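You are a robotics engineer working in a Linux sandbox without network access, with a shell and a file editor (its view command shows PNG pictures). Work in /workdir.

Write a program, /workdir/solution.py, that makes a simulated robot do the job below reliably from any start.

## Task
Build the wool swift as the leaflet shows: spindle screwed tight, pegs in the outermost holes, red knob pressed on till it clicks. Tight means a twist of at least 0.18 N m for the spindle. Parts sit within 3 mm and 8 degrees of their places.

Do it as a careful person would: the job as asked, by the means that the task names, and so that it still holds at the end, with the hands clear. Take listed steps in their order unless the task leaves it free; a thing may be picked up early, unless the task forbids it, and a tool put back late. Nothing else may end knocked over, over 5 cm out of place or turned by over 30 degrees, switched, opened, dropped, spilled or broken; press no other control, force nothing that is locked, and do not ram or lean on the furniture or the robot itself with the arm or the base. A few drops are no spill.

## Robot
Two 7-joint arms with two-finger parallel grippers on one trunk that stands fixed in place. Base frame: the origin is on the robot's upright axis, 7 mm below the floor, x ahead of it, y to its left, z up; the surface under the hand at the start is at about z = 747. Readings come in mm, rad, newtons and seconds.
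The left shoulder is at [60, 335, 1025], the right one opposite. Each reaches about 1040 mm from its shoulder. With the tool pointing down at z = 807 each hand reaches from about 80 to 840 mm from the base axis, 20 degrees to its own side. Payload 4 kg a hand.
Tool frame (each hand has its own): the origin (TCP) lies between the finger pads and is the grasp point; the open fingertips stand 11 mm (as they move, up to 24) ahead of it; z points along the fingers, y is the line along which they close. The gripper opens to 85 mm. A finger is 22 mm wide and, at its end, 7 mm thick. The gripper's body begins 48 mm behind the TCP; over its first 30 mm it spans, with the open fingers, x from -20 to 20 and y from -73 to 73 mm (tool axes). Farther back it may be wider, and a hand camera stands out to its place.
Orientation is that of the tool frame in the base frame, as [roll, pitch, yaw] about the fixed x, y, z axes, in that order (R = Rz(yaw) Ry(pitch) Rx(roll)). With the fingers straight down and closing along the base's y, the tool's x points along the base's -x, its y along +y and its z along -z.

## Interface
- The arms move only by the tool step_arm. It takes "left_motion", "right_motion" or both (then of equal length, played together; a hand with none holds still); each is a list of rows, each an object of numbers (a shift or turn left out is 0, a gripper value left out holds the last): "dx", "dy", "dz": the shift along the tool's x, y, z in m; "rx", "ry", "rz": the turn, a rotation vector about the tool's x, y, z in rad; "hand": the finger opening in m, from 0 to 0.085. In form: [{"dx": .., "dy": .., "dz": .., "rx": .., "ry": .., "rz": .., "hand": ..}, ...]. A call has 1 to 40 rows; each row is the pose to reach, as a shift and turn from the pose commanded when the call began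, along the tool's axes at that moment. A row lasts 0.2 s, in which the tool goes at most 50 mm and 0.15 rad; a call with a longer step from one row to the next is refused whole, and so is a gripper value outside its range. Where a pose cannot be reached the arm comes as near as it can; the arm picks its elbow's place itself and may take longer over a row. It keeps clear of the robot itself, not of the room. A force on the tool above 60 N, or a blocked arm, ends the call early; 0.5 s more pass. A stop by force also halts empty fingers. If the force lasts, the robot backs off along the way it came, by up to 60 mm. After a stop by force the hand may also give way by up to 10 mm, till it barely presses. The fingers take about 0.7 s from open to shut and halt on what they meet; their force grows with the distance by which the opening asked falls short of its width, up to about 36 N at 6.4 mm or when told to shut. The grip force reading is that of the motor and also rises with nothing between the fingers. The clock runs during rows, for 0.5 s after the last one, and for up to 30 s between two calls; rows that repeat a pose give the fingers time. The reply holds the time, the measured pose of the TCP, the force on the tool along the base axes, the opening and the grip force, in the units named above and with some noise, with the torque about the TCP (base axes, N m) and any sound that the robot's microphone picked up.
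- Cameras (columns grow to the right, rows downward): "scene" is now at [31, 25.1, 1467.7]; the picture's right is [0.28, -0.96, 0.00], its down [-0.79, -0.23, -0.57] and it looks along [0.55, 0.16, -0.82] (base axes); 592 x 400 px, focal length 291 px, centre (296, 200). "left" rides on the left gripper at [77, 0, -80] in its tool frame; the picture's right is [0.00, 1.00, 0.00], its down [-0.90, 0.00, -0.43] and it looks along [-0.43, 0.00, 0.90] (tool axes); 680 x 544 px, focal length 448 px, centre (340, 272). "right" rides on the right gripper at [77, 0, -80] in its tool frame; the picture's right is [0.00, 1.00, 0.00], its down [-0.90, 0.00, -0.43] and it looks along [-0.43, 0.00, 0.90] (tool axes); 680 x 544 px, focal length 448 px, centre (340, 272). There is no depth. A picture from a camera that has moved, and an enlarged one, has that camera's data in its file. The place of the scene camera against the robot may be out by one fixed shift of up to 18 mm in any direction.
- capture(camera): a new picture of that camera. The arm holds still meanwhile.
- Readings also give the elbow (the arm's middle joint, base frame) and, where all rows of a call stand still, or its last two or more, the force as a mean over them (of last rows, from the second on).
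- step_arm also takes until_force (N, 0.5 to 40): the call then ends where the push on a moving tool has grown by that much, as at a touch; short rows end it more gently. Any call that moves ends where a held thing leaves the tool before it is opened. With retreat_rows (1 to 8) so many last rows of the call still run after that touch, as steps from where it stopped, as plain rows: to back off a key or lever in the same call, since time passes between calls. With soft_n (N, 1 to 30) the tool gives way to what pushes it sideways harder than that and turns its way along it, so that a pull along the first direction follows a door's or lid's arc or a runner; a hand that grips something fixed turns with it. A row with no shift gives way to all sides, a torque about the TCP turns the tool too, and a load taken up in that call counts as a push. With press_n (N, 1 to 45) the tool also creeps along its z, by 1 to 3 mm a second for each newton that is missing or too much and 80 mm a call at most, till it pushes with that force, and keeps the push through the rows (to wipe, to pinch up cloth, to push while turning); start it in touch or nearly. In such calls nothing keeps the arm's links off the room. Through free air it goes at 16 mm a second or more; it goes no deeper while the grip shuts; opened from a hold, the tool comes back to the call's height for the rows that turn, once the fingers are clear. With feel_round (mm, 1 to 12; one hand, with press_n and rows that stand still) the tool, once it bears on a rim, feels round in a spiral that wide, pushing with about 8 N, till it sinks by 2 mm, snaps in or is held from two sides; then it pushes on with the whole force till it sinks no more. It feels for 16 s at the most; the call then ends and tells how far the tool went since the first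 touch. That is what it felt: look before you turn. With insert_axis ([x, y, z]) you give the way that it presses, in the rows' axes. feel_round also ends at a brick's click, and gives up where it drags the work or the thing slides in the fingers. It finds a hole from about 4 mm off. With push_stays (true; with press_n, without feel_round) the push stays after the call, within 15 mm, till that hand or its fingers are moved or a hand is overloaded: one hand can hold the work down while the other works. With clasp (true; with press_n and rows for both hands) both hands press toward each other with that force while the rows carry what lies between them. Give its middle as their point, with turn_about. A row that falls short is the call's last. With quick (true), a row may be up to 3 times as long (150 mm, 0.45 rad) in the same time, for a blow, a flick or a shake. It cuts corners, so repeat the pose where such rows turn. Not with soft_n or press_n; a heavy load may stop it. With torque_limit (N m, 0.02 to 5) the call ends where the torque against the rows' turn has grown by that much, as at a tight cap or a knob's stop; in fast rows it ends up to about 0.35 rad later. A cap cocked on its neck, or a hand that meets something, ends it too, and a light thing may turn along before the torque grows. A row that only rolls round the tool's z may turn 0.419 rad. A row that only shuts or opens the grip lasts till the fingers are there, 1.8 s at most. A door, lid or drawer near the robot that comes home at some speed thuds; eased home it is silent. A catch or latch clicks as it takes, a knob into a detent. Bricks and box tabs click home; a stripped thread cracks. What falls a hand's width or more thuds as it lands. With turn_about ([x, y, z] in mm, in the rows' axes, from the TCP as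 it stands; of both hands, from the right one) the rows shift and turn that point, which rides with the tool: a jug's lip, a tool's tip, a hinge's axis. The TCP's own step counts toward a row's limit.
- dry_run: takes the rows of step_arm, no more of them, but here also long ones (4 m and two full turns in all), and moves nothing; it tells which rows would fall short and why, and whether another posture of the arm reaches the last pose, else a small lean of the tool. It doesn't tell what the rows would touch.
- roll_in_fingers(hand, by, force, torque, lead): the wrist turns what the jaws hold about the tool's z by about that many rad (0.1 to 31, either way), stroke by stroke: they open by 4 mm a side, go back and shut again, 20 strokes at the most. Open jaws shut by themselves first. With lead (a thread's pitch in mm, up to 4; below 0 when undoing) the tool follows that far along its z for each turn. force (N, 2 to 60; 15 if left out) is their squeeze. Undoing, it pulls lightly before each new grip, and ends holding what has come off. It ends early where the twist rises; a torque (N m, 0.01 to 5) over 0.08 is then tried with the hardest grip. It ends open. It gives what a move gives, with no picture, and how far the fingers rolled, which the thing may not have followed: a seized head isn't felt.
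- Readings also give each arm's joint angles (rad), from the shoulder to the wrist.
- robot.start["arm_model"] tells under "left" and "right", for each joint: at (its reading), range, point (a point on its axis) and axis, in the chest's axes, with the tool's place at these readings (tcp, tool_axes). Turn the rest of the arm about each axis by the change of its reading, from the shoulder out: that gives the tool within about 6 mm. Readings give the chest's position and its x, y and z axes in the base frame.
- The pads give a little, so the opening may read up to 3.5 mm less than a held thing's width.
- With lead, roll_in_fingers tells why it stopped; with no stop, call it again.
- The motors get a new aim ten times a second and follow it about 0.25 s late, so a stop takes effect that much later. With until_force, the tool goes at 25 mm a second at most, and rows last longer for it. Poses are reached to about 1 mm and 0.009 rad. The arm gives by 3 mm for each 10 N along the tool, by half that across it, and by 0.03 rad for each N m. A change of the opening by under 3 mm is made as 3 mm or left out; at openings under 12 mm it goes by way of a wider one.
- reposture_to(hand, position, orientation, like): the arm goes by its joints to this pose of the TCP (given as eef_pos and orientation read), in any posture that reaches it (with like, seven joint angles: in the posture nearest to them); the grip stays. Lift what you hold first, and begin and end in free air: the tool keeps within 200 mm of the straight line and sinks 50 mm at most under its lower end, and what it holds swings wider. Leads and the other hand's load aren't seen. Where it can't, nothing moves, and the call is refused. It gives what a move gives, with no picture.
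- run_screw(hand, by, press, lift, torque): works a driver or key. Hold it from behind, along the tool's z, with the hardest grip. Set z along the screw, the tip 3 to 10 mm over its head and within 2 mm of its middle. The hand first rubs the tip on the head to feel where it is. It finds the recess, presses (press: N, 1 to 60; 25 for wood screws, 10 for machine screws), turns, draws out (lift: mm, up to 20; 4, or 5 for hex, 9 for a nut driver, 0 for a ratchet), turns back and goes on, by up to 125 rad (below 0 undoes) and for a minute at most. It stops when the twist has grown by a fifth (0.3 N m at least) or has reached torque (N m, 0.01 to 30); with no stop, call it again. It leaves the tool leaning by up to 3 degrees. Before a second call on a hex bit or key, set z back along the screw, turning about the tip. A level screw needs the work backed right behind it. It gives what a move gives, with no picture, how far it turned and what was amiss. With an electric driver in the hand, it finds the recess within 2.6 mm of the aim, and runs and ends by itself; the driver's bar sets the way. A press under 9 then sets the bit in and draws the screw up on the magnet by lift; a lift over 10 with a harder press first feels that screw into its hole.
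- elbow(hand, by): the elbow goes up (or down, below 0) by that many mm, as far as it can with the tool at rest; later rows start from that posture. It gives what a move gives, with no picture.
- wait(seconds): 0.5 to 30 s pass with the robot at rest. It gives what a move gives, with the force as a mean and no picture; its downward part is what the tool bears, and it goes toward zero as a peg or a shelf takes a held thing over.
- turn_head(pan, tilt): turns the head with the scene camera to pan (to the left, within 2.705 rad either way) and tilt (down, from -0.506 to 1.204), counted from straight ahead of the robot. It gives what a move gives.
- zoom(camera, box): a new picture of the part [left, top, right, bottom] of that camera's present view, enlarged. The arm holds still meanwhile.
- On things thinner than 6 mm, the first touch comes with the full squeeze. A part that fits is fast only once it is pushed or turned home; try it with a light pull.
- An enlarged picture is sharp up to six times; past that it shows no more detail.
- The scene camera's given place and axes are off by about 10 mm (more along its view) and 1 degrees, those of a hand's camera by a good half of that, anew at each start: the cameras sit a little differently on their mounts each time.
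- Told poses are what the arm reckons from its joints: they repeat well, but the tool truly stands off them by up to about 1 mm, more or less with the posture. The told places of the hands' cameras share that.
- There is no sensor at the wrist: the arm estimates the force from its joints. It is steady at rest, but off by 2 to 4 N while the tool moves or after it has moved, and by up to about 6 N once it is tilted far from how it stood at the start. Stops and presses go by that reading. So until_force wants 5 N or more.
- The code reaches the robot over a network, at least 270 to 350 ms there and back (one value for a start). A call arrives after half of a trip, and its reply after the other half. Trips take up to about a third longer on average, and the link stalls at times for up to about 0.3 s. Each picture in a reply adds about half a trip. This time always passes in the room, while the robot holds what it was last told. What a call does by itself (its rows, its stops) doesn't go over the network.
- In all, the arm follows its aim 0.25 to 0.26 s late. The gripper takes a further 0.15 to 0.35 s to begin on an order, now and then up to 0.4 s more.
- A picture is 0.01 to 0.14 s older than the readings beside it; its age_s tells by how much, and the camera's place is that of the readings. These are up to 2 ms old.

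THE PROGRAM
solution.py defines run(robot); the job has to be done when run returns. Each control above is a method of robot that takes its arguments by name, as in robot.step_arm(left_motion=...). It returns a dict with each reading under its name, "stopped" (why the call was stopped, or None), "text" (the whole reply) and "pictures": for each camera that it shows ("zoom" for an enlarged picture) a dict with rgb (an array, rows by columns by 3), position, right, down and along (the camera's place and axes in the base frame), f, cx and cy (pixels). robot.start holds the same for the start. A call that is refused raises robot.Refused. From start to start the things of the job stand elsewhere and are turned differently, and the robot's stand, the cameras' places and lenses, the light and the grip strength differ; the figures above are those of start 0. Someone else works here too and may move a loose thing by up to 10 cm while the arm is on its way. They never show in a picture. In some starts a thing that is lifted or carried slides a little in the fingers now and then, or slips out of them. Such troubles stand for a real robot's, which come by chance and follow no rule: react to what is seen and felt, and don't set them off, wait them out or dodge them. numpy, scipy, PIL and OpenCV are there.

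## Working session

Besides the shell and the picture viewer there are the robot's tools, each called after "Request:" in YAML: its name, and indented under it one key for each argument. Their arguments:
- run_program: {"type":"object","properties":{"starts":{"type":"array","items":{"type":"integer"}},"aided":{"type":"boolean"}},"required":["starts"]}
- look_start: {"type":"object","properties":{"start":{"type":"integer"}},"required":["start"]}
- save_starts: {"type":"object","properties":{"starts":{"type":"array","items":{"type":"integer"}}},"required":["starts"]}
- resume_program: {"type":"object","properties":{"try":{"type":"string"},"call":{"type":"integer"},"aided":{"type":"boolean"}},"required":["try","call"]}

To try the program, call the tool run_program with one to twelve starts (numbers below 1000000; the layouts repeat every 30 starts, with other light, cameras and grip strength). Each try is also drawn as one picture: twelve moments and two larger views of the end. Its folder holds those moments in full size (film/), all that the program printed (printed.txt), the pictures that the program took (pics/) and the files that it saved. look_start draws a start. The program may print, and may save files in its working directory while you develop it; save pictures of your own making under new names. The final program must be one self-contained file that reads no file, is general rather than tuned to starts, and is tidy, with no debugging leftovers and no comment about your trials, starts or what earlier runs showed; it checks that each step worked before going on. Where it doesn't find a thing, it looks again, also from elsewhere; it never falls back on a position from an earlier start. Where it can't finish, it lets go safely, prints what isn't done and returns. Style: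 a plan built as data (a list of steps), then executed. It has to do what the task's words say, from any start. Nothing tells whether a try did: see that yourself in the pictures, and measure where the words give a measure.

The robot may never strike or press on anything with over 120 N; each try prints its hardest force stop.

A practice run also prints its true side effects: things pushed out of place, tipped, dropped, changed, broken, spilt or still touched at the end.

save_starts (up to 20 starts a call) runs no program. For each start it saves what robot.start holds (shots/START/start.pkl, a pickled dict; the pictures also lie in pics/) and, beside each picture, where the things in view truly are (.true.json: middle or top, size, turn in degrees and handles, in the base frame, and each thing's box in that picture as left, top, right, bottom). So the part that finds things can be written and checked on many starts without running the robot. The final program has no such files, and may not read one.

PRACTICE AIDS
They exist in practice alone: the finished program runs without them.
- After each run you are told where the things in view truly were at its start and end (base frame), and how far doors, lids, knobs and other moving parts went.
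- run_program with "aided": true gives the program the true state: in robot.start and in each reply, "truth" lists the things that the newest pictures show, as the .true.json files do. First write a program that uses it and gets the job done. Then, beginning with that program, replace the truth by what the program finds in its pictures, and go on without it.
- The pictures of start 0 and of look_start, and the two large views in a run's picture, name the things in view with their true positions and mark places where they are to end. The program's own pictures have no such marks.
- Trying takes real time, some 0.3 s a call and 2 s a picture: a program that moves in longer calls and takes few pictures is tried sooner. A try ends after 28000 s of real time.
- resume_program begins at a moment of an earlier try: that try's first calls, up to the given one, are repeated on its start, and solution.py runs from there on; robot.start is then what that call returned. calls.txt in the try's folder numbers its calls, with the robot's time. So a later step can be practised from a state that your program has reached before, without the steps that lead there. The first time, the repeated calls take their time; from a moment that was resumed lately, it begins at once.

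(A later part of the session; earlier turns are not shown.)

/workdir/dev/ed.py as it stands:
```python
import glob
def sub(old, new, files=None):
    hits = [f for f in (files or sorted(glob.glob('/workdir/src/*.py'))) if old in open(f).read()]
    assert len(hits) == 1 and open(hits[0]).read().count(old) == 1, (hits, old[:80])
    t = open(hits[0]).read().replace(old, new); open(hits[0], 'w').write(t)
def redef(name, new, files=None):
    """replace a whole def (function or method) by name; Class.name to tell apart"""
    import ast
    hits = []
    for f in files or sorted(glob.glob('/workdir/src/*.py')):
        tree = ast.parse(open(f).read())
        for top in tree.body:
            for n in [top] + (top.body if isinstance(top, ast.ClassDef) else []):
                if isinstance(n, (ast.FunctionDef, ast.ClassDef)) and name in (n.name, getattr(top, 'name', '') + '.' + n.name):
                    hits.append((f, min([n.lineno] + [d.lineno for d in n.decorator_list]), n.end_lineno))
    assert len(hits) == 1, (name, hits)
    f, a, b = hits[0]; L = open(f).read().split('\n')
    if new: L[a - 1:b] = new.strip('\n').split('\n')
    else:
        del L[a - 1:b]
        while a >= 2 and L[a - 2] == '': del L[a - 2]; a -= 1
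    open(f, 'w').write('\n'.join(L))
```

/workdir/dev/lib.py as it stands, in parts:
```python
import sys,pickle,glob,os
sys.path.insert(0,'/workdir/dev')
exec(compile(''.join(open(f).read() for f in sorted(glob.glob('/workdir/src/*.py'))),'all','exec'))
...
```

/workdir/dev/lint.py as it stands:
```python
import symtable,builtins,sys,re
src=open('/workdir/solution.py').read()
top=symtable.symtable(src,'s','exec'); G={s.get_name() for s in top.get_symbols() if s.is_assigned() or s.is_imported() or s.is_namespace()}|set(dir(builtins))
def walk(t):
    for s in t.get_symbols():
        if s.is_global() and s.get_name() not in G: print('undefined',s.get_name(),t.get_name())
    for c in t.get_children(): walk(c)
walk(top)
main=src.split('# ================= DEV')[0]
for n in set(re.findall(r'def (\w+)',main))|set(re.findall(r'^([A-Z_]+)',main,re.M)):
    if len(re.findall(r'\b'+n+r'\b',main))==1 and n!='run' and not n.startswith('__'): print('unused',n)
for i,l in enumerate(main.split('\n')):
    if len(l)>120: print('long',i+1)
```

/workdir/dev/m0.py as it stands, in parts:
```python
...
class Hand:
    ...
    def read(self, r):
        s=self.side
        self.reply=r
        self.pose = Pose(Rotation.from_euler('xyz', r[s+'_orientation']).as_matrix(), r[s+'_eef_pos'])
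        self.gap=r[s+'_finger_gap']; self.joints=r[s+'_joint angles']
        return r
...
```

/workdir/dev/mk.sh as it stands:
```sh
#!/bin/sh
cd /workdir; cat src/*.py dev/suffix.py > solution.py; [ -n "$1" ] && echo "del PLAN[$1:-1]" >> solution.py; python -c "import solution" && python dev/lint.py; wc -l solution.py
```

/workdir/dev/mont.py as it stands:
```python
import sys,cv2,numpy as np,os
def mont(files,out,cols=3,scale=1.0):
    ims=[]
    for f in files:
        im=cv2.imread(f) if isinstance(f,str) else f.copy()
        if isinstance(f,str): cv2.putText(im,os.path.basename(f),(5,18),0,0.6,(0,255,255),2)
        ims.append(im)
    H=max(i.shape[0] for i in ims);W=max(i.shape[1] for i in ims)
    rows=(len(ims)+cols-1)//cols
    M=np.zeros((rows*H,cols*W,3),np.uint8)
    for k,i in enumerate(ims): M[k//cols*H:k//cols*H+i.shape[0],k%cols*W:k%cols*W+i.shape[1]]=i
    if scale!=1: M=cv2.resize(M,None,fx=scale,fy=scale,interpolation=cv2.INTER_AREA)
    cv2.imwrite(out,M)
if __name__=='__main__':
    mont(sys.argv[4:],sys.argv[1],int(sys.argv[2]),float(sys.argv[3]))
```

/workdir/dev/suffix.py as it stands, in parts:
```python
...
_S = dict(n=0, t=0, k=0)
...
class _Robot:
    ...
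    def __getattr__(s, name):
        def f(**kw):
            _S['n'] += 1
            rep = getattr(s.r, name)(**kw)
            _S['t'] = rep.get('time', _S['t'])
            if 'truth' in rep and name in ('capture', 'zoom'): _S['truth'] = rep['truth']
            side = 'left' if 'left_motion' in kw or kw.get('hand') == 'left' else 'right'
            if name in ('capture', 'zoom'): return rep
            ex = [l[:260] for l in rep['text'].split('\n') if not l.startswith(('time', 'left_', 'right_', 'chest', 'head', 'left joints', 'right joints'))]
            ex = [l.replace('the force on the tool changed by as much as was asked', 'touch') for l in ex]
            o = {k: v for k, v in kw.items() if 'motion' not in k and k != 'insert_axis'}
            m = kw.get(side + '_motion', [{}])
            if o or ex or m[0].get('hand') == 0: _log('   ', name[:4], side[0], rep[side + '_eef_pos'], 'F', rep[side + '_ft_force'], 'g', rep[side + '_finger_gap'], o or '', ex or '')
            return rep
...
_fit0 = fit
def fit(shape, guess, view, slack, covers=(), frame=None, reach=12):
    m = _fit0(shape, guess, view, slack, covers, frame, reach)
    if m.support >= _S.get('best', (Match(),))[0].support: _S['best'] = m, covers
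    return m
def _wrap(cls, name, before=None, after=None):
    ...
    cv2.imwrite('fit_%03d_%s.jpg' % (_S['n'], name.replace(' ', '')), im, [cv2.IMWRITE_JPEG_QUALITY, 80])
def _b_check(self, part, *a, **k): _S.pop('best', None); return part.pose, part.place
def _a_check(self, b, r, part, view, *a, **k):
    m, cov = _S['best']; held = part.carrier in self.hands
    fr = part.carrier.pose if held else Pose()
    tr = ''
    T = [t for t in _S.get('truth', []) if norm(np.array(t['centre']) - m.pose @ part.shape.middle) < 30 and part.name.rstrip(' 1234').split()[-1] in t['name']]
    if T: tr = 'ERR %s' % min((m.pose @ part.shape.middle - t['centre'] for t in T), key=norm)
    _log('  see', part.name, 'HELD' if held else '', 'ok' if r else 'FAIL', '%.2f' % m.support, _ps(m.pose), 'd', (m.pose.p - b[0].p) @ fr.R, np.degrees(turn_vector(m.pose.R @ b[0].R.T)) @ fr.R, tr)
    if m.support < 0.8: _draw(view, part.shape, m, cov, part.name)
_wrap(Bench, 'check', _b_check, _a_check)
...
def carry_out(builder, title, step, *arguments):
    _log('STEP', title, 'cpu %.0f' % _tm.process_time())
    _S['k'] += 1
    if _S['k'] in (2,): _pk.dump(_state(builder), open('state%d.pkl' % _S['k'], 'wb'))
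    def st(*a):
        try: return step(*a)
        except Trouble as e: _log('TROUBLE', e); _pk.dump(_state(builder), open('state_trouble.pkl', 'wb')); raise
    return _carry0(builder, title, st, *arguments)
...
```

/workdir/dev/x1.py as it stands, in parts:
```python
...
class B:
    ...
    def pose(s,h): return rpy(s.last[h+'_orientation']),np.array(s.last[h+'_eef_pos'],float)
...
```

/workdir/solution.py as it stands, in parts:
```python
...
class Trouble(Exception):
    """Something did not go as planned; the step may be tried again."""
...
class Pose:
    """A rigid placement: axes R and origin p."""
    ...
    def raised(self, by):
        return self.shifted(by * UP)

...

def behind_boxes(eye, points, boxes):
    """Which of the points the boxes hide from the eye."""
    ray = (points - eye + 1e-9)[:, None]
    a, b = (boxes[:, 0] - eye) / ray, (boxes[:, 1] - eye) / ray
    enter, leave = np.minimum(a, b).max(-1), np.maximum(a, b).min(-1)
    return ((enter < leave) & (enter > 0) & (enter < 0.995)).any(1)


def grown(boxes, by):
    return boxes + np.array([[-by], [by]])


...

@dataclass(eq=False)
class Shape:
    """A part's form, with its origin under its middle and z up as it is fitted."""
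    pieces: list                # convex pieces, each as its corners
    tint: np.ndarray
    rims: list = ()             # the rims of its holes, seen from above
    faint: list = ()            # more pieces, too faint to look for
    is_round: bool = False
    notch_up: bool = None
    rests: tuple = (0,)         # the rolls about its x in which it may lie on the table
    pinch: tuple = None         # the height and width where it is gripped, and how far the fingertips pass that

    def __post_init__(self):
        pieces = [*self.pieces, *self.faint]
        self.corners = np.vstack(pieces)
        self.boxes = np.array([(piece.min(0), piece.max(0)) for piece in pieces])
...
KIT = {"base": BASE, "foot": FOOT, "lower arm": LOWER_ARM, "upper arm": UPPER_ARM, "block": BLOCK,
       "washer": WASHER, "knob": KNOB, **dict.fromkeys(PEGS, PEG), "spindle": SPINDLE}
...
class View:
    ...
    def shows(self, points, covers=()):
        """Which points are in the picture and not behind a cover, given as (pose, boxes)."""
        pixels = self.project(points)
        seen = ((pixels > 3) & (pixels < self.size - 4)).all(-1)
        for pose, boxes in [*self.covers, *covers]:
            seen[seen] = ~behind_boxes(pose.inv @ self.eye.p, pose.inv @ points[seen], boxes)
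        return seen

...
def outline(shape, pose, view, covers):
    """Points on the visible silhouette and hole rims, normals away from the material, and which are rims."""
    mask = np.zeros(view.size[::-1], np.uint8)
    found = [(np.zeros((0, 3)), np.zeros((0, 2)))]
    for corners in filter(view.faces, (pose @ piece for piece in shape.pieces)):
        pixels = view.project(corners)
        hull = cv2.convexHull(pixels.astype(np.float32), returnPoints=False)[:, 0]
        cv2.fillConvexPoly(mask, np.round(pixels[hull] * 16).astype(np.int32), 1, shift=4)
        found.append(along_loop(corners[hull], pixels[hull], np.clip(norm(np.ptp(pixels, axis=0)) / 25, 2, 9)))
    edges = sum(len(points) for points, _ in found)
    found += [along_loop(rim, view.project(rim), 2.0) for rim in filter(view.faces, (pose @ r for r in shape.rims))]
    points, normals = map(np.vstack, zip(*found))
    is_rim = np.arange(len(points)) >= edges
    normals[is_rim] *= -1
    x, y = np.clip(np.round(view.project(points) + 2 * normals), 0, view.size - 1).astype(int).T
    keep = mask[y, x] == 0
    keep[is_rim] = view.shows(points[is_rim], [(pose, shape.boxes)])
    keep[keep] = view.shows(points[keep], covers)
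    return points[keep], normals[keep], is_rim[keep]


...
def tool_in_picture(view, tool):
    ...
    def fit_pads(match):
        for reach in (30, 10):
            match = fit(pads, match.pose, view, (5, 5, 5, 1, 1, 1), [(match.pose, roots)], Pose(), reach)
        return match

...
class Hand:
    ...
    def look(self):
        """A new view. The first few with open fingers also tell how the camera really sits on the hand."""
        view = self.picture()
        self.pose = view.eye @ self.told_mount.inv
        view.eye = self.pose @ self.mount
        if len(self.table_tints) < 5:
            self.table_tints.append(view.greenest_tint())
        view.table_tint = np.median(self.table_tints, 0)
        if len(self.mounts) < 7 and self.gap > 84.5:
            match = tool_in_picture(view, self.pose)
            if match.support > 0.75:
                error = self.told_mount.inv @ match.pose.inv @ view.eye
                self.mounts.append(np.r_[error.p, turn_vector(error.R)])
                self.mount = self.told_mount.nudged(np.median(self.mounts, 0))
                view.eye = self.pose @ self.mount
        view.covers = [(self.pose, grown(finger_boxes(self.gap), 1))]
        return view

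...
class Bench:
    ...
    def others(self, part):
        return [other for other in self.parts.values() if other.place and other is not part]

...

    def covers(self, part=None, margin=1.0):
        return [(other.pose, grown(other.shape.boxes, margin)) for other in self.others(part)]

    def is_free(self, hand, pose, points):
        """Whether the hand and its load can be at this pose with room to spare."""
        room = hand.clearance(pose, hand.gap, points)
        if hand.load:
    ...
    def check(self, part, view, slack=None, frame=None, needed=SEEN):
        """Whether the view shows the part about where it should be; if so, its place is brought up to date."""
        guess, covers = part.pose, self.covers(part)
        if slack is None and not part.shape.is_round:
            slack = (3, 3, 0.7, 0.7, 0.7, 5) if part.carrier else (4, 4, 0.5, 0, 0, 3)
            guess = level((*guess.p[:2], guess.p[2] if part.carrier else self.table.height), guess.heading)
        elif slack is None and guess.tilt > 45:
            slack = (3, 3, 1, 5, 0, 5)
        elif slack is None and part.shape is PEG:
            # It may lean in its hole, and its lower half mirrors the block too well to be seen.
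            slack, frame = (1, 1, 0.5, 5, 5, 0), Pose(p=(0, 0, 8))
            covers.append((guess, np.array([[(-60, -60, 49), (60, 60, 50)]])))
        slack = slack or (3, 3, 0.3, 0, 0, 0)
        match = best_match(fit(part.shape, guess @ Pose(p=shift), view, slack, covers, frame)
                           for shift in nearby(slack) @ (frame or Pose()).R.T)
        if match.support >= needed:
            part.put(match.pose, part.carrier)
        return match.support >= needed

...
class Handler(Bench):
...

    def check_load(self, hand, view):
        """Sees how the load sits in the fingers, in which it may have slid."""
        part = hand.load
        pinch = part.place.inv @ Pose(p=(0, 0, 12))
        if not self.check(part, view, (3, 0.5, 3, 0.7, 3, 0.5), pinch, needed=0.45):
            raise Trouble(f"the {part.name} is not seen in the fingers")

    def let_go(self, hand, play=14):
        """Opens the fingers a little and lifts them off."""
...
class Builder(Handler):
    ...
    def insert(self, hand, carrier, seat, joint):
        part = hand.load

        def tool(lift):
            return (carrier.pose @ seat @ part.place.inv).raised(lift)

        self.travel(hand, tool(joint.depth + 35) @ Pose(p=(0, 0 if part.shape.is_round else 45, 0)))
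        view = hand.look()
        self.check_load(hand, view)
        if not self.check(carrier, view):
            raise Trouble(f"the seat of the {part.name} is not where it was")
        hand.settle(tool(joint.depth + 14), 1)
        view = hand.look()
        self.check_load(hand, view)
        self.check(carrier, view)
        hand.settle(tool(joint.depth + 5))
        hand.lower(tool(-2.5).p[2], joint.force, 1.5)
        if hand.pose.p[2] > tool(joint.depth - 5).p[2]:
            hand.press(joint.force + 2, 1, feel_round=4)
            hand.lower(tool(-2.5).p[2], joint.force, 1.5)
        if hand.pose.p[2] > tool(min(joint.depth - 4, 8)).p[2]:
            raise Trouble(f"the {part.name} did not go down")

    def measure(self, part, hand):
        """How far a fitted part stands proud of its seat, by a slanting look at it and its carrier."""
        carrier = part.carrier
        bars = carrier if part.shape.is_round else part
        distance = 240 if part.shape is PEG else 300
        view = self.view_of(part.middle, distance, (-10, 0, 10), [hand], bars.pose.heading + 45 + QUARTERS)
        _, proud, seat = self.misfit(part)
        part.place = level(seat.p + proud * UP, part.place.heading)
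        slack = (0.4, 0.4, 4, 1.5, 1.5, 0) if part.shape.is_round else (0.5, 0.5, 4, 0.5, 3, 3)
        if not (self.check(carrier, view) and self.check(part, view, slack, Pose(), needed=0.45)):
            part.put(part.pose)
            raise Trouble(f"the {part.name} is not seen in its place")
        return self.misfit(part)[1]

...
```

```bash
cd /workdir && for s in 23 2; do awk '/STEP cross the foot/{f=1} f' runs/019_start$s/trace.txt | grep -v -E "see (peg|knob|washer|block|lower|upper)|examine (lower|upper|block)|wait|short" | cut -c1-220; ls runs/019_start$s/*.jpg | xargs -n1 basename | tr '\n' ' '; echo; done
```

```text
57 105 STEP cross the foot over the base cpu 15
57 105  pick foot
60 111   see foot  ok 1.00 [563.3 203.2 731.9] h9.0 t0.0 d [-0.  -0.2 -0.7] [ 0.   0.  -0.1] ERR [ 0.3  0.2 -0.1]
62 118     step l [508.9, 194.5, 757.3] F [1.3, 0.5, -0.1] g 52.5 {'until_force': 8} 
63 120     step l [509.3, 194.5, 757.9] F [1.4, 0.4, -0.1] g 29.9  
64 122  picked left [509.1 194.1 787.6] h9.4 t0.1 twist 9/27
64 122  insert foot
66 124   see foot HELD ok 0.58 [493.  -38.7 783.4] h29.3 t0.2 d [1.8 0.3 0.4] [0.  0.2 0.3] ERR [ 2.   0.3 -0.6]
66 124   see base  ok 0.92 [470.5  -0.6 731.9] h119.8 t0.0 d [ 0.1 -0.4  0.3] [0. 0. 0.] ERR [ 0.5 -0.6 -0.1]
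68 127   see foot HELD ok 0.83 [469.7  -1.  763.7] h29.8 t0.1 d [-1.5  0.   0.4] [ 0.1 -0.1  0. ] ERR [ 0.7  0.  -1.3]
68 127   see base  FAIL 0.20 [470.1  -0.6 730.9] h119.7 t0.0 d [-0.4 -0.  -1. ] [ 0.   0.  -0.1] ERR [ 0.1 -0.6 -1.1]
73 138     step l [422.5, -28.4, 757.9] F [-0.1, -0.3, 3.5] g 29.9 {'until_force': 7.0} 
73 138  inserted [422.5 -28.4 757.9] h30.1 t0.2 [ 0.4 -0.6]
78 150   see base  ok 0.98 [468.1  -1.8 732. ] h119.9 t0.0 d [-2.4 -1.2  0.1] [0.  0.  0.1] ERR [-0.9 -0.8 -0. ]
78 150   see foot  ok 0.86 [469.2  -2.3 733.1] h30.2 t1.0 d [ 1.1 -0.5  1.8] [ 0.3 -0.9  0.3] ERR [-0.9 -1.3  1.1]
78 150  MEASURE foot [1.2 1.2]
78 150 STEP screw the spindle in tight cpu 16
78 150  pick spindle
78 150  pick spindle
80 156   see spindle  ok 0.94 [ 399.8 -149.4  749. ] h4.6 t89.1 d [ 0.2 -0.7 -2.2] [-1.8 -0.1  0.3] ERR [-0.6 -0.8 -1.2]
83 164     step r [403.3, -192.0, 762.0] F [0.6, -1.3, 2.3] g 60.3 {'until_force': 8} 
84 166     step r [403.4, -192.0, 762.3] F [0.5, -1.4, 2.3] g 37.7  
85 168  picked right [ 403.6 -192.5  792.1] h94.5 t0.8 twist 50/70
87 172   see spindle HELD ok 0.90 [ 623.4 -208.2  787.5] h-89.6 t87.9 d [-0.8  0.  -1.5] [ 0.  2. -0.] ERR [-1.  -0.5 -1.2]
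89 178     step r [582.6, -210.7, 762.5] F [-0.6, -0.7, 1.8] g 37.7 {'until_force': 6} 
92 181   see spindle  ok 0.97 [ 624.6 -210.4  749. ] h-90.0 t89.6 d [ 0.2  0.4 -0.8] [0.  0.3 0. ] ERR [-0.9 -0.5 -1.7]
92 181  pick spindle
98 196   see spindle  ok 1.00 [ 626.  -210.3  749.6] h-90.2 t89.3 d [1.4 0.1 0.6] [-0.  -1.1 -0.2] ERR [ 0.4 -0.3 -2. ]
101 203     step l [574.0, -210.3, 757.9] F [-0.4, 0.2, 1.0] g 60.0 {'until_force': 8} 
102 205     step l [574.0, -210.6, 757.9] F [0.2, -0.4, 0.4] g 38.0  
103 207  picked left [ 574.3 -210.8  788. ] h0.2 t45.7 twist 73/108
103 207  insert spindle
106 214   see spindle HELD ok 0.83 [469.1  -0.7 785. ] h105.1 t0.3 d [-0.2  0.2  0.4] [-0.1  0.7  0. ] ERR [ 3.4  1.3 -0.5]
106 214   see base  FAIL 0.60 [472.7  -0.9 730.6] h119.9 t0.0 d [ 4.6  0.9 -1.3] [ 0.  0. -0.] ERR [ 3.7  0.1 -1.4]
106 214 TROUBLE the seat of the spindle is not where it was
114 231   see base  ok 1.00 [469.5  -1.5 731.9] h119.9 t0.0 d [ 1.4  0.2 -0.1] [0.  0.  0.1] ERR [ 0.5 -0.5 -0.1]
114 231  examine base [468.1  -1.8 752.1] True [469.5  -1.5 731.9] h119.9 t0.0
123 246  insert spindle
126 255   see spindle HELD ok 0.87 [467.6  -2.8 786.8] h105.0 t0.6 d [ 0.6 -0.  -1. ] [-0.   0.5  0. ] ERR [ 2.   0.2 -0.7]
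126 255   see base  ok 0.69 [472.2  -0.9 730.7] h119.9 t0.0 d [ 2.7  0.6 -1.2] [ 0.  0. -0.] ERR [ 3.2  0.1 -1.3]
128 257   see spindle HELD ok 0.57 [472.3  -0.7 762.4] h105.0 t0.3 d [-0.2 -0.2  0.2] [ 0.  -0.4 -0. ] ERR [ 3.   1.3 -1. ]
128 257   see base  ok 0.61 [475.7  -2.6 730.1] h119.9 t0.0 d [ 3.5 -1.7 -0.6] [ 0.   0.  -0.1] ERR [ 6.7 -1.6 -1.9]
133 266     step l [467.1, -5.3, 801.6] F [0.9, 0.5, 0.5] g 38.0 {'until_force': 6} ["stopped in row 7 (left hand): touch; the commanded pose now lies on the row's line, as far along as the tool got"]
134 267     step l [467.0, -5.4, 801.6] F [1.2, 0.2, 0.7] g 38.0 {'until_force': 6} ["stopped in row 3 (left hand): touch; the commanded pose now lies on the row's line, as far along as the tool got"]
135 276     step l [462.7, -1.9, 792.9] F [1.0, -0.1, 0.2] g 38.0 {'press_n': 8, 'feel_round': 4} ['the left tool went since the first touch: [-4.0, 3.5, -8.7]', 'stopped in row 5 (left hand): it sank and bears again, or
136 278     step l [462.7, -1.9, 792.9] F [1.0, -0.1, 0.4] g 38.0 {'until_force': 6} ["stopped in row 3 (left hand): touch; the commanded pose now lies on the row's line, as far along as the tool got"]
136 278  inserted [462.7  -1.9 792.9] h-165.0 t45.8 [5.  1.6]
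141 290   see base  ok 0.98 [469.   -0.4 732. ] h119.8 t0.0 d [-6.6  2.2  1.9] [ 0.  0. -0.] ERR [-1.  -0.4 -0. ]
144 297     step r [530.8, -108.0, 758.3] F [0.8, 1.2, 1.5] g 52.5 {'until_force': 8} 
145 299     step r [530.7, -108.1, 758.5] F [0.4, 1.0, 1.6] g 29.9  
149 306   see base  ok 0.98 [469.5  -0.6 732. ] h119.8 t0.0 d [ 0.5 -0.2  0.1] [ 0.   0.  -0.1] ERR [-0.5 -0.6  0. ]
152 314     step l [469.4, -0.7, 798.0] F [1.7, 0.1, 0.9] g 60.3 {'until_force': 8} 
153 315     step l [469.6, -0.3, 798.4] F [3.1, -0.1, 0.5] g 37.7  
154 380     roll l [471.3, -0.6, 796.1] F [0.9, 0.2, -0.2] g 55.1 {'hand': 'left', 'by': 18, 'force': 15, 'torque': 0.3, 'lead': 1.0} ['fingers rolled: 15.882', 'strokes: 6']
155 450     roll l [470.5, 0.1, 795.8] F [1.2, 0.4, -1.1] g 56.0 {'hand': 'left', 'by': 18, 'force': 15, 'torque': 0.3, 'lead': 1.0} ['fingers rolled: 11.903', 'strokes: 6', 'stopped: the twist at the wrist rose to the t
164 473   see base  ok 0.78 [470.3  -2.9 731.4] h119.4 t0.0 d [ 0.8 -2.3 -0.7] [ 0.   0.  -0.4] ERR [ 0.3 -2.9 -0.6]
164 473   see spindle  FAIL 0.28 [470.3  -2.9 731.1] h119.4 t0.2 d [ 0.  -0.  -5.3] [0.2 0.  0. ] ERR [ 0.3 -3.1 -6.4]
164 473 TROUBLE the spindle is not seen in its place
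166 481 END cpu 23
fit_066_foot.jpg fit_068_base.jpg fit_106_base.jpg fit_126_base.jpg fit_128_base.jpg fit_128_spindle.jpg fit_164_base.jpg fit_164_spindle.jpg 
61 116 STEP cross the foot over the base cpu 15
61 116  pick foot
65 126   see foot  ok 0.85 [449.9 121.3 732.2] h92.6 t0.0 d [-0.9 -1.4 -0.2] [0. 0. 0.] ERR [-0.1 -1.7  0.2]
68 134     step l [447.9, 175.6, 757.1] F [2.3, -0.3, 1.4] g 52.4 {'until_force': 8} 
69 136     step l [447.8, 176.1, 757.5] F [2.2, 0.3, 1.7] g 30.0  
70 138  picked left [447.8 176.  788. ] h-87.4 t0.5 twist -53/-65
70 138  insert foot
72 142   see foot HELD ok 0.81 [525.3 -58.6 786.4] h-166.3 t0.7 d [-0.6  0.1 -0.3] [-0.1  0.5  0. ] ERR [ 0.3 -0.5 -0.6]
72 142   see base  ok 0.99 [516.  -13.3 732.5] h104.2 t0.0 d [-0.3  0.3  0.5] [ 0.  0. -0.] ERR [-0.  -0.3  0.5]
74 145   see foot HELD ok 0.70 [515.7 -12.9 764.3] h-165.5 t0.1 d [-0.7  0.1 -0.1] [-0.1 -0.2 -0. ] ERR [ 0.6  0.1 -0.7]
74 145   see base  FAIL 0.25 [515.2 -12.8 730.8] h104.2 t0.0 d [-0.7  0.6 -1.7] [0. 0. 0.] ERR [-0.8  0.2 -1.2]
76 151     step l [464.3, -26.4, 757.6] F [0.2, -1.0, 2.7] g 30.0 {'until_force': 7.0} 
76 151  inserted [464.3 -26.4 757.6] h14.1 t0.4 [ 0.4 -0.3]
82 165   see base  ok 0.99 [516.  -13.2 732.3] h104.1 t0.0 d [ 0.   0.1 -0.2] [ 0.  0. -0.] ERR [-0.  -0.2  0.3]
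82 165   see foot  ok 0.93 [515.8 -13.6 732.5] h-165.9 t0.3 d [-0.2 -0.5  0.5] [ 0.  -0.3  0.1] ERR [-0.2 -0.7  0.5]
82 165  MEASURE foot [0.5 0.2]
82 165 STEP screw the spindle in tight cpu 17
82 165  pick spindle
84 171   see spindle  ok 0.89 [ 578.5 -489.5  748.7] h120.2 t87.2 d [-0.4 -0.3 -2.7] [ 1.7 -3.  -0.1] ERR [-0.1 -0.1 -0.1]
88 181     step r [618.8, -466.7, 762.6] F [-1.4, -1.4, -1.3] g 60.5 {'until_force': 8} 
89 182     step r [619.0, -466.9, 763.0] F [-1.6, -1.2, -1.2] g 37.5  
90 184  picked right [ 618.8 -466.3  792.8] h30.2 t17.2 twist 35/34
90 184  insert spindle
93 192   see spindle HELD FAIL 0.31 [518.1 -20.8 787.7] h29.5 t0.5 d [ 4.8 -0.1  6.4] [0.  0.7 0. ] ERR [ 3.8 -6.5  2.2]
93 192 TROUBLE the spindle is not seen in the fingers
102 211   see base  ok 1.00 [515.9 -13.9 732.1] h104.1 t0.0 d [-0.  -0.7 -0.2] [ 0.  0. -0.] ERR [-0.1 -0.9  0.1]
102 211  examine base [516.  -13.2 752.4] True [515.9 -13.9 732.1] h104.1 t0.0
111 226  insert spindle
116 240   see spindle HELD FAIL 0.31 [518.6 -20.1 787. ] h29.1 t0.9 d [ 5.1 -0.1  6.2] [0. 1. 0.] ERR [ 3.4 -6.5  2.5]
116 240 TROUBLE the spindle is not seen in the fingers
120 252 END cpu 19
fit_035_block.jpg fit_074_base.jpg fit_074_foot.jpg fit_093_spindle.jpg fit_116_spindle.jpg 
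```

```bash
cd /workdir && python dev/mont.py tmp/m.png 3 0.5 runs/019_start23/fit_106_base.jpg runs/019_start23/fit_128_base.jpg runs/019_start23/fit_164_base.jpg runs/019_start23/fit_164_spindle.jpg runs/019_start2/fit_093_spindle.jpg runs/019_start23/fit_066_foot.jpg
```

```text
(no output)
```

View /workdir/tmp/m.png

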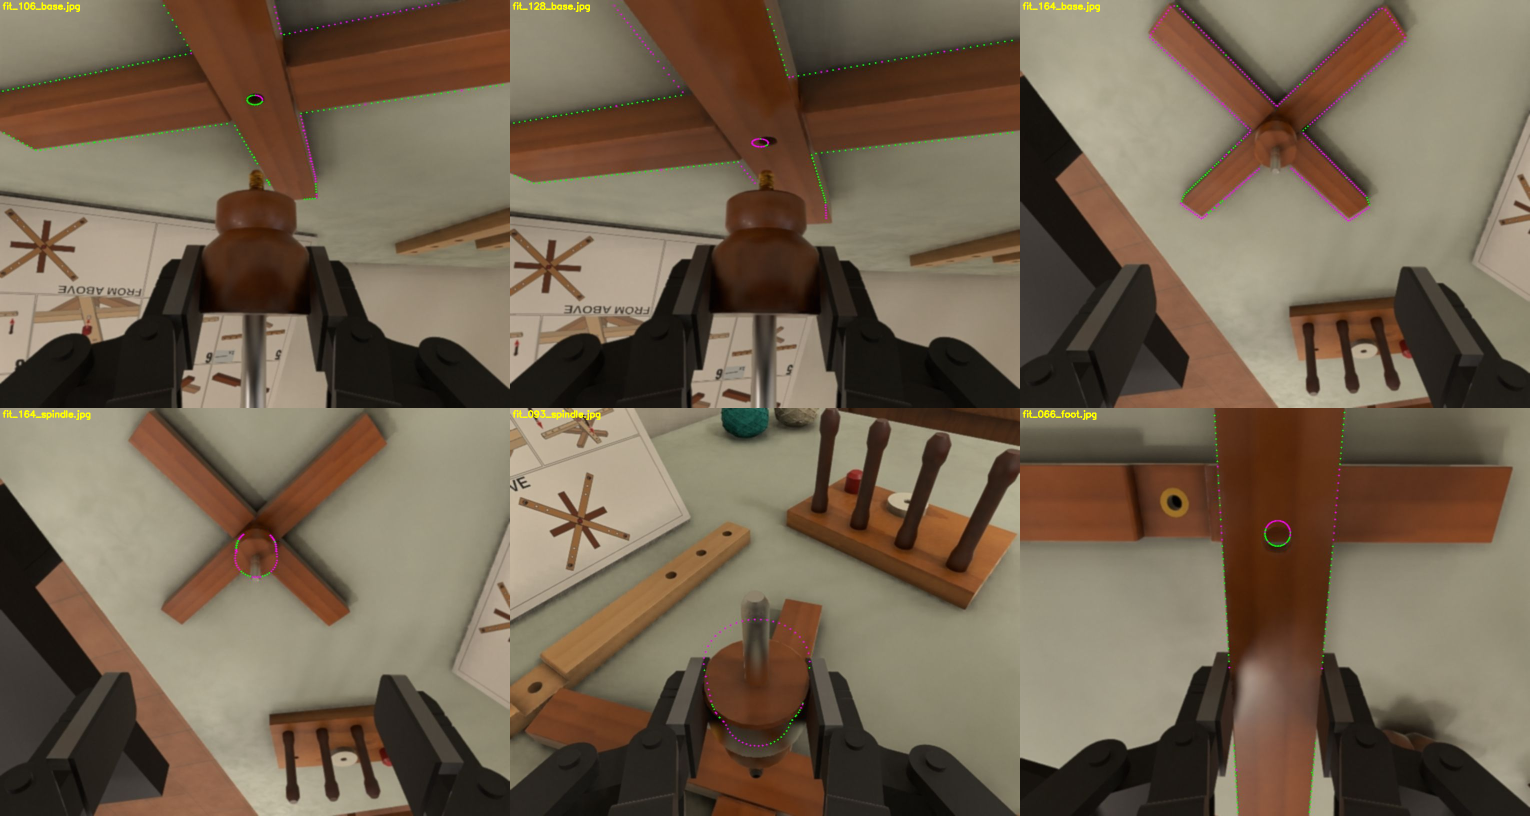

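```bash
cd /workdir && cat > tmp/e.py <<'EOF'
import sys; sys.path.insert(0,'/workdir/dev')
from ed import *
redef('behind_boxes','''
@dataclass
class Cover:
    """Boxes that hide what is behind them; with an endless depth, also what is in front of them."""
    pose: Pose
    boxes: np.ndarray
    depth: float = 0.995

    def hides(self, eye, points):
        eye = self.pose.inv @ eye
        ray = (self.pose.inv @ points - eye + 1e-9)[:, None]
        a, b = (self.boxes[:, 0] - eye) / ray, (self.boxes[:, 1] - eye) / ray
        enter, leave = np.minimum(a, b).max(-1), np.maximum(a, b).min(-1)
        return ((enter < leave) & (enter > 0) & (enter < self.depth)).any(1)
''')
sub('''        """Which points are in the picture and not behind a cover, given as (pose, boxes)."""''','''        """Which points are in the picture and not hidden."""''')
sub('''        for pose, boxes in [*self.covers, *covers]:
            seen[seen] = ~behind_boxes(pose.inv @ self.eye.p, pose.inv @ points[seen], boxes)''','''        for cover in [*self.covers, *covers]:
            seen[seen] = ~cover.hides(self.eye.p, points[seen])''')
sub('[(pose, shape.boxes)])','[Cover(pose, shape.boxes)])')
sub('[(match.pose, roots)]','[Cover(match.pose, roots)]')
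sub('view.covers = [(self.pose,','view.covers = [Cover(self.pose,')
sub('covers.append((guess, np.array([[(-60, -60, 49), (60, 60, 50)]])))','covers.append(Cover(guess, np.array([[(-60, -60, 49), (60, 60, 50)]])))')
redef('Bench.covers','''
    def covers(self, part=None, margin=1.0):
        """What may hide the part's outline: things before it, and things of its own colour behind it."""
        return [Cover(other.pose, grown(other.shape.boxes, margin),
                      np.inf if part and other.shape.tint is part.shape.tint else 1) for other in self.others(part)]
''')
redef('check_load','''
    def check_load(self, hand, view):
        """Sees how the load sits in the fingers, in which it may have slid."""
        part = hand.load
        if hand.gap < part.shape.pinch[1] - 5:
            raise Trouble(f"the {part.name} has left the fingers")
        return self.check(part, view, (3, 0.3, 3, 0.5, 3, 0.3), part.place.inv @ Pose(p=(0, 0, 12)))
''')
sub('''Pose(p=(0, 0 if part.shape.is_round else 45, 0)))''','''Pose(p=(0, 0, 0) if part.shape.is_round else (55, 45, 0)))''')
sub('''        if not self.check(carrier, view):
            raise Trouble(f"the seat''','''        if not self.check(carrier, view, needed=0.45):
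            raise Trouble(f"the seat''')
sub('''        self.check(carrier, view)
        hand.settle''','''        self.check(carrier, view, needed=0.8)
        hand.settle''')
sub('(-10, 0, 10), [hand]','(-30, -20, -10), [hand]')
sub('''            slack = (3, 3, 1, 5, 0, 5)
''','''            slack, guess = (3, 3, 0.5, 5, 0, 5), guess.raised(self.table.height - part.skin[:, 2].min())
''')
t=open('/workdir/dev/suffix.py').read()
t=t.replace('''    m = _fit0(shape, guess, view, slack, covers, frame, reach)
''','''    m = _fit0(shape, guess, view, slack, covers, frame, reach)
    _S.setdefault('first', (guess, slack, covers, frame))
''')
t=t.replace("_S.pop('best', None); return","_S.pop('best', None); _S.pop('first', None); return")
t=t.replace("            if name in ('capture', 'zoom'): return rep\n","            if name in ('capture', 'zoom'): _S['pic'] = _S.get('pic', -1) + 1; return rep\n")
t=t.replace('''    if m.support < 0.8: _draw''','''    g, sl, cv, f0 = _S['first']; pp = lambda p: p and (p.R, p.p); cc = lambda cs: [(pp(c.pose), c.boxes, c.depth) for c in cs]
    _pk.dump(dict(n=_S['n'], step=_S.get('title'), pic=_S['pic'], name=part.name, crossed=part.shape is not KIT[part.name], held=held, eye=pp(view.eye), tint=view.table_tint, vcov=cc(view.covers), guess=pp(g), slack=sl,
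                  covers=cc(cv), frame=pp(f0), truth=T, pose=pp(m.pose), support=m.support, carrier=getattr(part.carrier, 'name', None), tool=pp(view.covers[0].pose)), open('checks.pkl', 'ab'))
    if m.support < 0.8: _draw''')
t=t.replace("    _S['k'] += 1\n","    _S['k'] += 1; _S['title'] = title\n")
open('/workdir/dev/suffix.py','w').write(t)
EOF
python tmp/e.py && sh dev/mk.sh && echo "ATTEMPTS = 2" >> solution.py
cat > dev/tr.sh <<'EOF'
#!/bin/sh
# tr.sh RUNDIR FROMPATTERN [extra exclude]
awk "/$2/{f=1} f" /workdir/runs/$1/trace.txt | grep -v -E "examine|wait|short${3:+|$3}" | sed -e 's/  */ /g' -e 's/\[ /[/g' -e 's/; the commanded pose now.*got//' -e "s/{'until_force': \([0-9.]*\)}/u\1/" | cut -c1-${W:-200}
EOF
chmod +x dev/tr.sh
```

```text
1415 solution.py
```

Request:
run_program:
  starts: [23,2]
  aided: true

```text
start 23: the program ran to its end; ended at 1069 s after 424 calls; force stops 0; side effects: none; picture: runs/020_start23/film.png
truly, at the start (base frame, mm): swift base middle [548.0, 8.0, 741.0], turned 88.0 degrees; cross foot middle [563.0, 203.0, 741.0], turned 9.0 degrees; thick washer middle [510.0, -384.0, 757.0], turned 174.0 degrees; swift arm middle [545.0, 311.0, 740.0], turned 0.0 degrees; swift arm middle [481.0, 390.0, 740.0], turned 0.0 degrees; skein peg middle [437.0, -311.0, 794.0], turned 174.0 degrees; skein peg middle [487.0, -317.0, 794.0], turned 174.0 degrees; skein peg middle [537.0, -322.0, 794.0], turned 174.0 degrees; skein peg middle [587.0, -327.0, 794.0], turned 174.0 degrees; spindle middle [404.0, -193.0, 751.0], turned 5.0 degrees; red knob middle [577.0, -391.0, 763.0], turned -96.0 degrees; drilled block middle [508.0, -354.0, 745.0], turned -96.0 degrees; leaflet middle [806.0, -63.0, 865.0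], turned -101.0 degrees
truly, at the end (base frame, mm): swift base middle [467.0, -1.0, 741.0], turned 120.0 degrees; cross foot middle [467.0, -1.0, 741.0], turned 29.0 degrees; thick washer middle [467.0, -1.0, 795.0], turned -75.0 degrees; swift arm middle [467.0, -2.0, 807.0], turned 166.0 degrees; swift arm middle [467.0, -2.0, 807.0], turned -105.0 degrees; skein peg middle [521.0, 200.0, 857.0], turned 15.0 degrees; skein peg middle [263.0, 50.0, 857.0], turned 106.0 degrees; skein peg middle [537.0, -322.0, 794.0], turned 174.0 degrees; skein peg middle [586.0, -327.0, 794.0], turned 174.0 degrees; spindle middle [467.0, -1.0, 782.0], turned -72.0 degrees; red knob middle [467.0, -1.0, 827.0], turned -2.0 degrees; drilled block middle [508.0, -354.0, 745.0], turned -96.0 degrees
push peg 1 into an outermost hole: the peg 1 is not where it was
push peg 2 into an outermost hole: the left hand fell short
push peg 3 into an outermost hole: the peg 3 is not where it was
push peg 3 into an outermost hole: the peg 3 is not where it was
Not done: push peg 3 into an outermost hole; push peg 4 into an outermost hole; stand clear

start 2: the program ran to its end; ended at 250 s after 125 calls; force stops 0; side effects: none; picture: runs/020_start2/film.png
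truly, at the start (base frame, mm): swift base middle [556.0, 1.0, 741.0], turned 79.0 degrees; cross foot middle [450.0, 122.0, 741.0], turned -87.0 degrees; thick washer middle [514.0, -332.0, 757.0], turned 167.0 degrees; swift arm middle [674.0, 11.0, 740.0], turned 86.0 degrees; swift arm middle [696.0, 312.0, 740.0], turned -16.0 degrees; skein peg middle [450.0, -251.0, 794.0], turned 167.0 degrees; skein peg middle [499.0, -262.0, 794.0], turned 167.0 degrees; skein peg middle [548.0, -273.0, 794.0], turned 167.0 degrees; skein peg middle [597.0, -284.0, 794.0], turned 167.0 degrees; spindle middle [617.0, -467.0, 751.0], turned 120.0 degrees; red knob middle [579.0, -347.0, 763.0], turned -103.0 degrees; drilled block middle [516.0, -301.0, 745.0], turned -103.0 degrees; leaflet middle [847.0, -22.0, 865.0], turned -97.0 degrees
truly, at the end (base frame, mm): swift base middle [514.0, -15.0, 741.0], turned 104.0 degrees; cross foot middle [514.0, -16.0, 741.0], turned 15.0 degrees; thick washer middle [514.0, -332.0, 757.0], turned 167.0 degrees; swift arm middle [674.0, 11.0, 740.0], turned 86.0 degrees; swift arm middle [696.0, 312.0, 740.0], turned -16.0 degrees; skein peg middle [450.0, -251.0, 794.0], turned 167.0 degrees; skein peg middle [499.0, -262.0, 794.0], turned 167.0 degrees; skein peg middle [548.0, -273.0, 794.0], turned 167.0 degrees; skein peg middle [597.0, -284.0, 794.0], turned 167.0 degrees; spindle middle [514.0, -15.0, 786.0], turned 29.0 degrees; red knob middle [579.0, -347.0, 763.0], turned -103.0 degrees; drilled block middle [516.0, -301.0, 745.0], turned -103.0 degrees
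screw the spindle in tight: there is no way to hold the base
screw the spindle in tight: there is no way to hold the base
Not done: screw the spindle in tight; put the washer on; put the lower arm on; cross the upper arm over it; press the knob on till it clicks; push peg 1 into an outermost hole; push peg 2 into an outermost hole; push peg 3 into an outermost hole; push peg 4 into an outermost hole; stand clear
```

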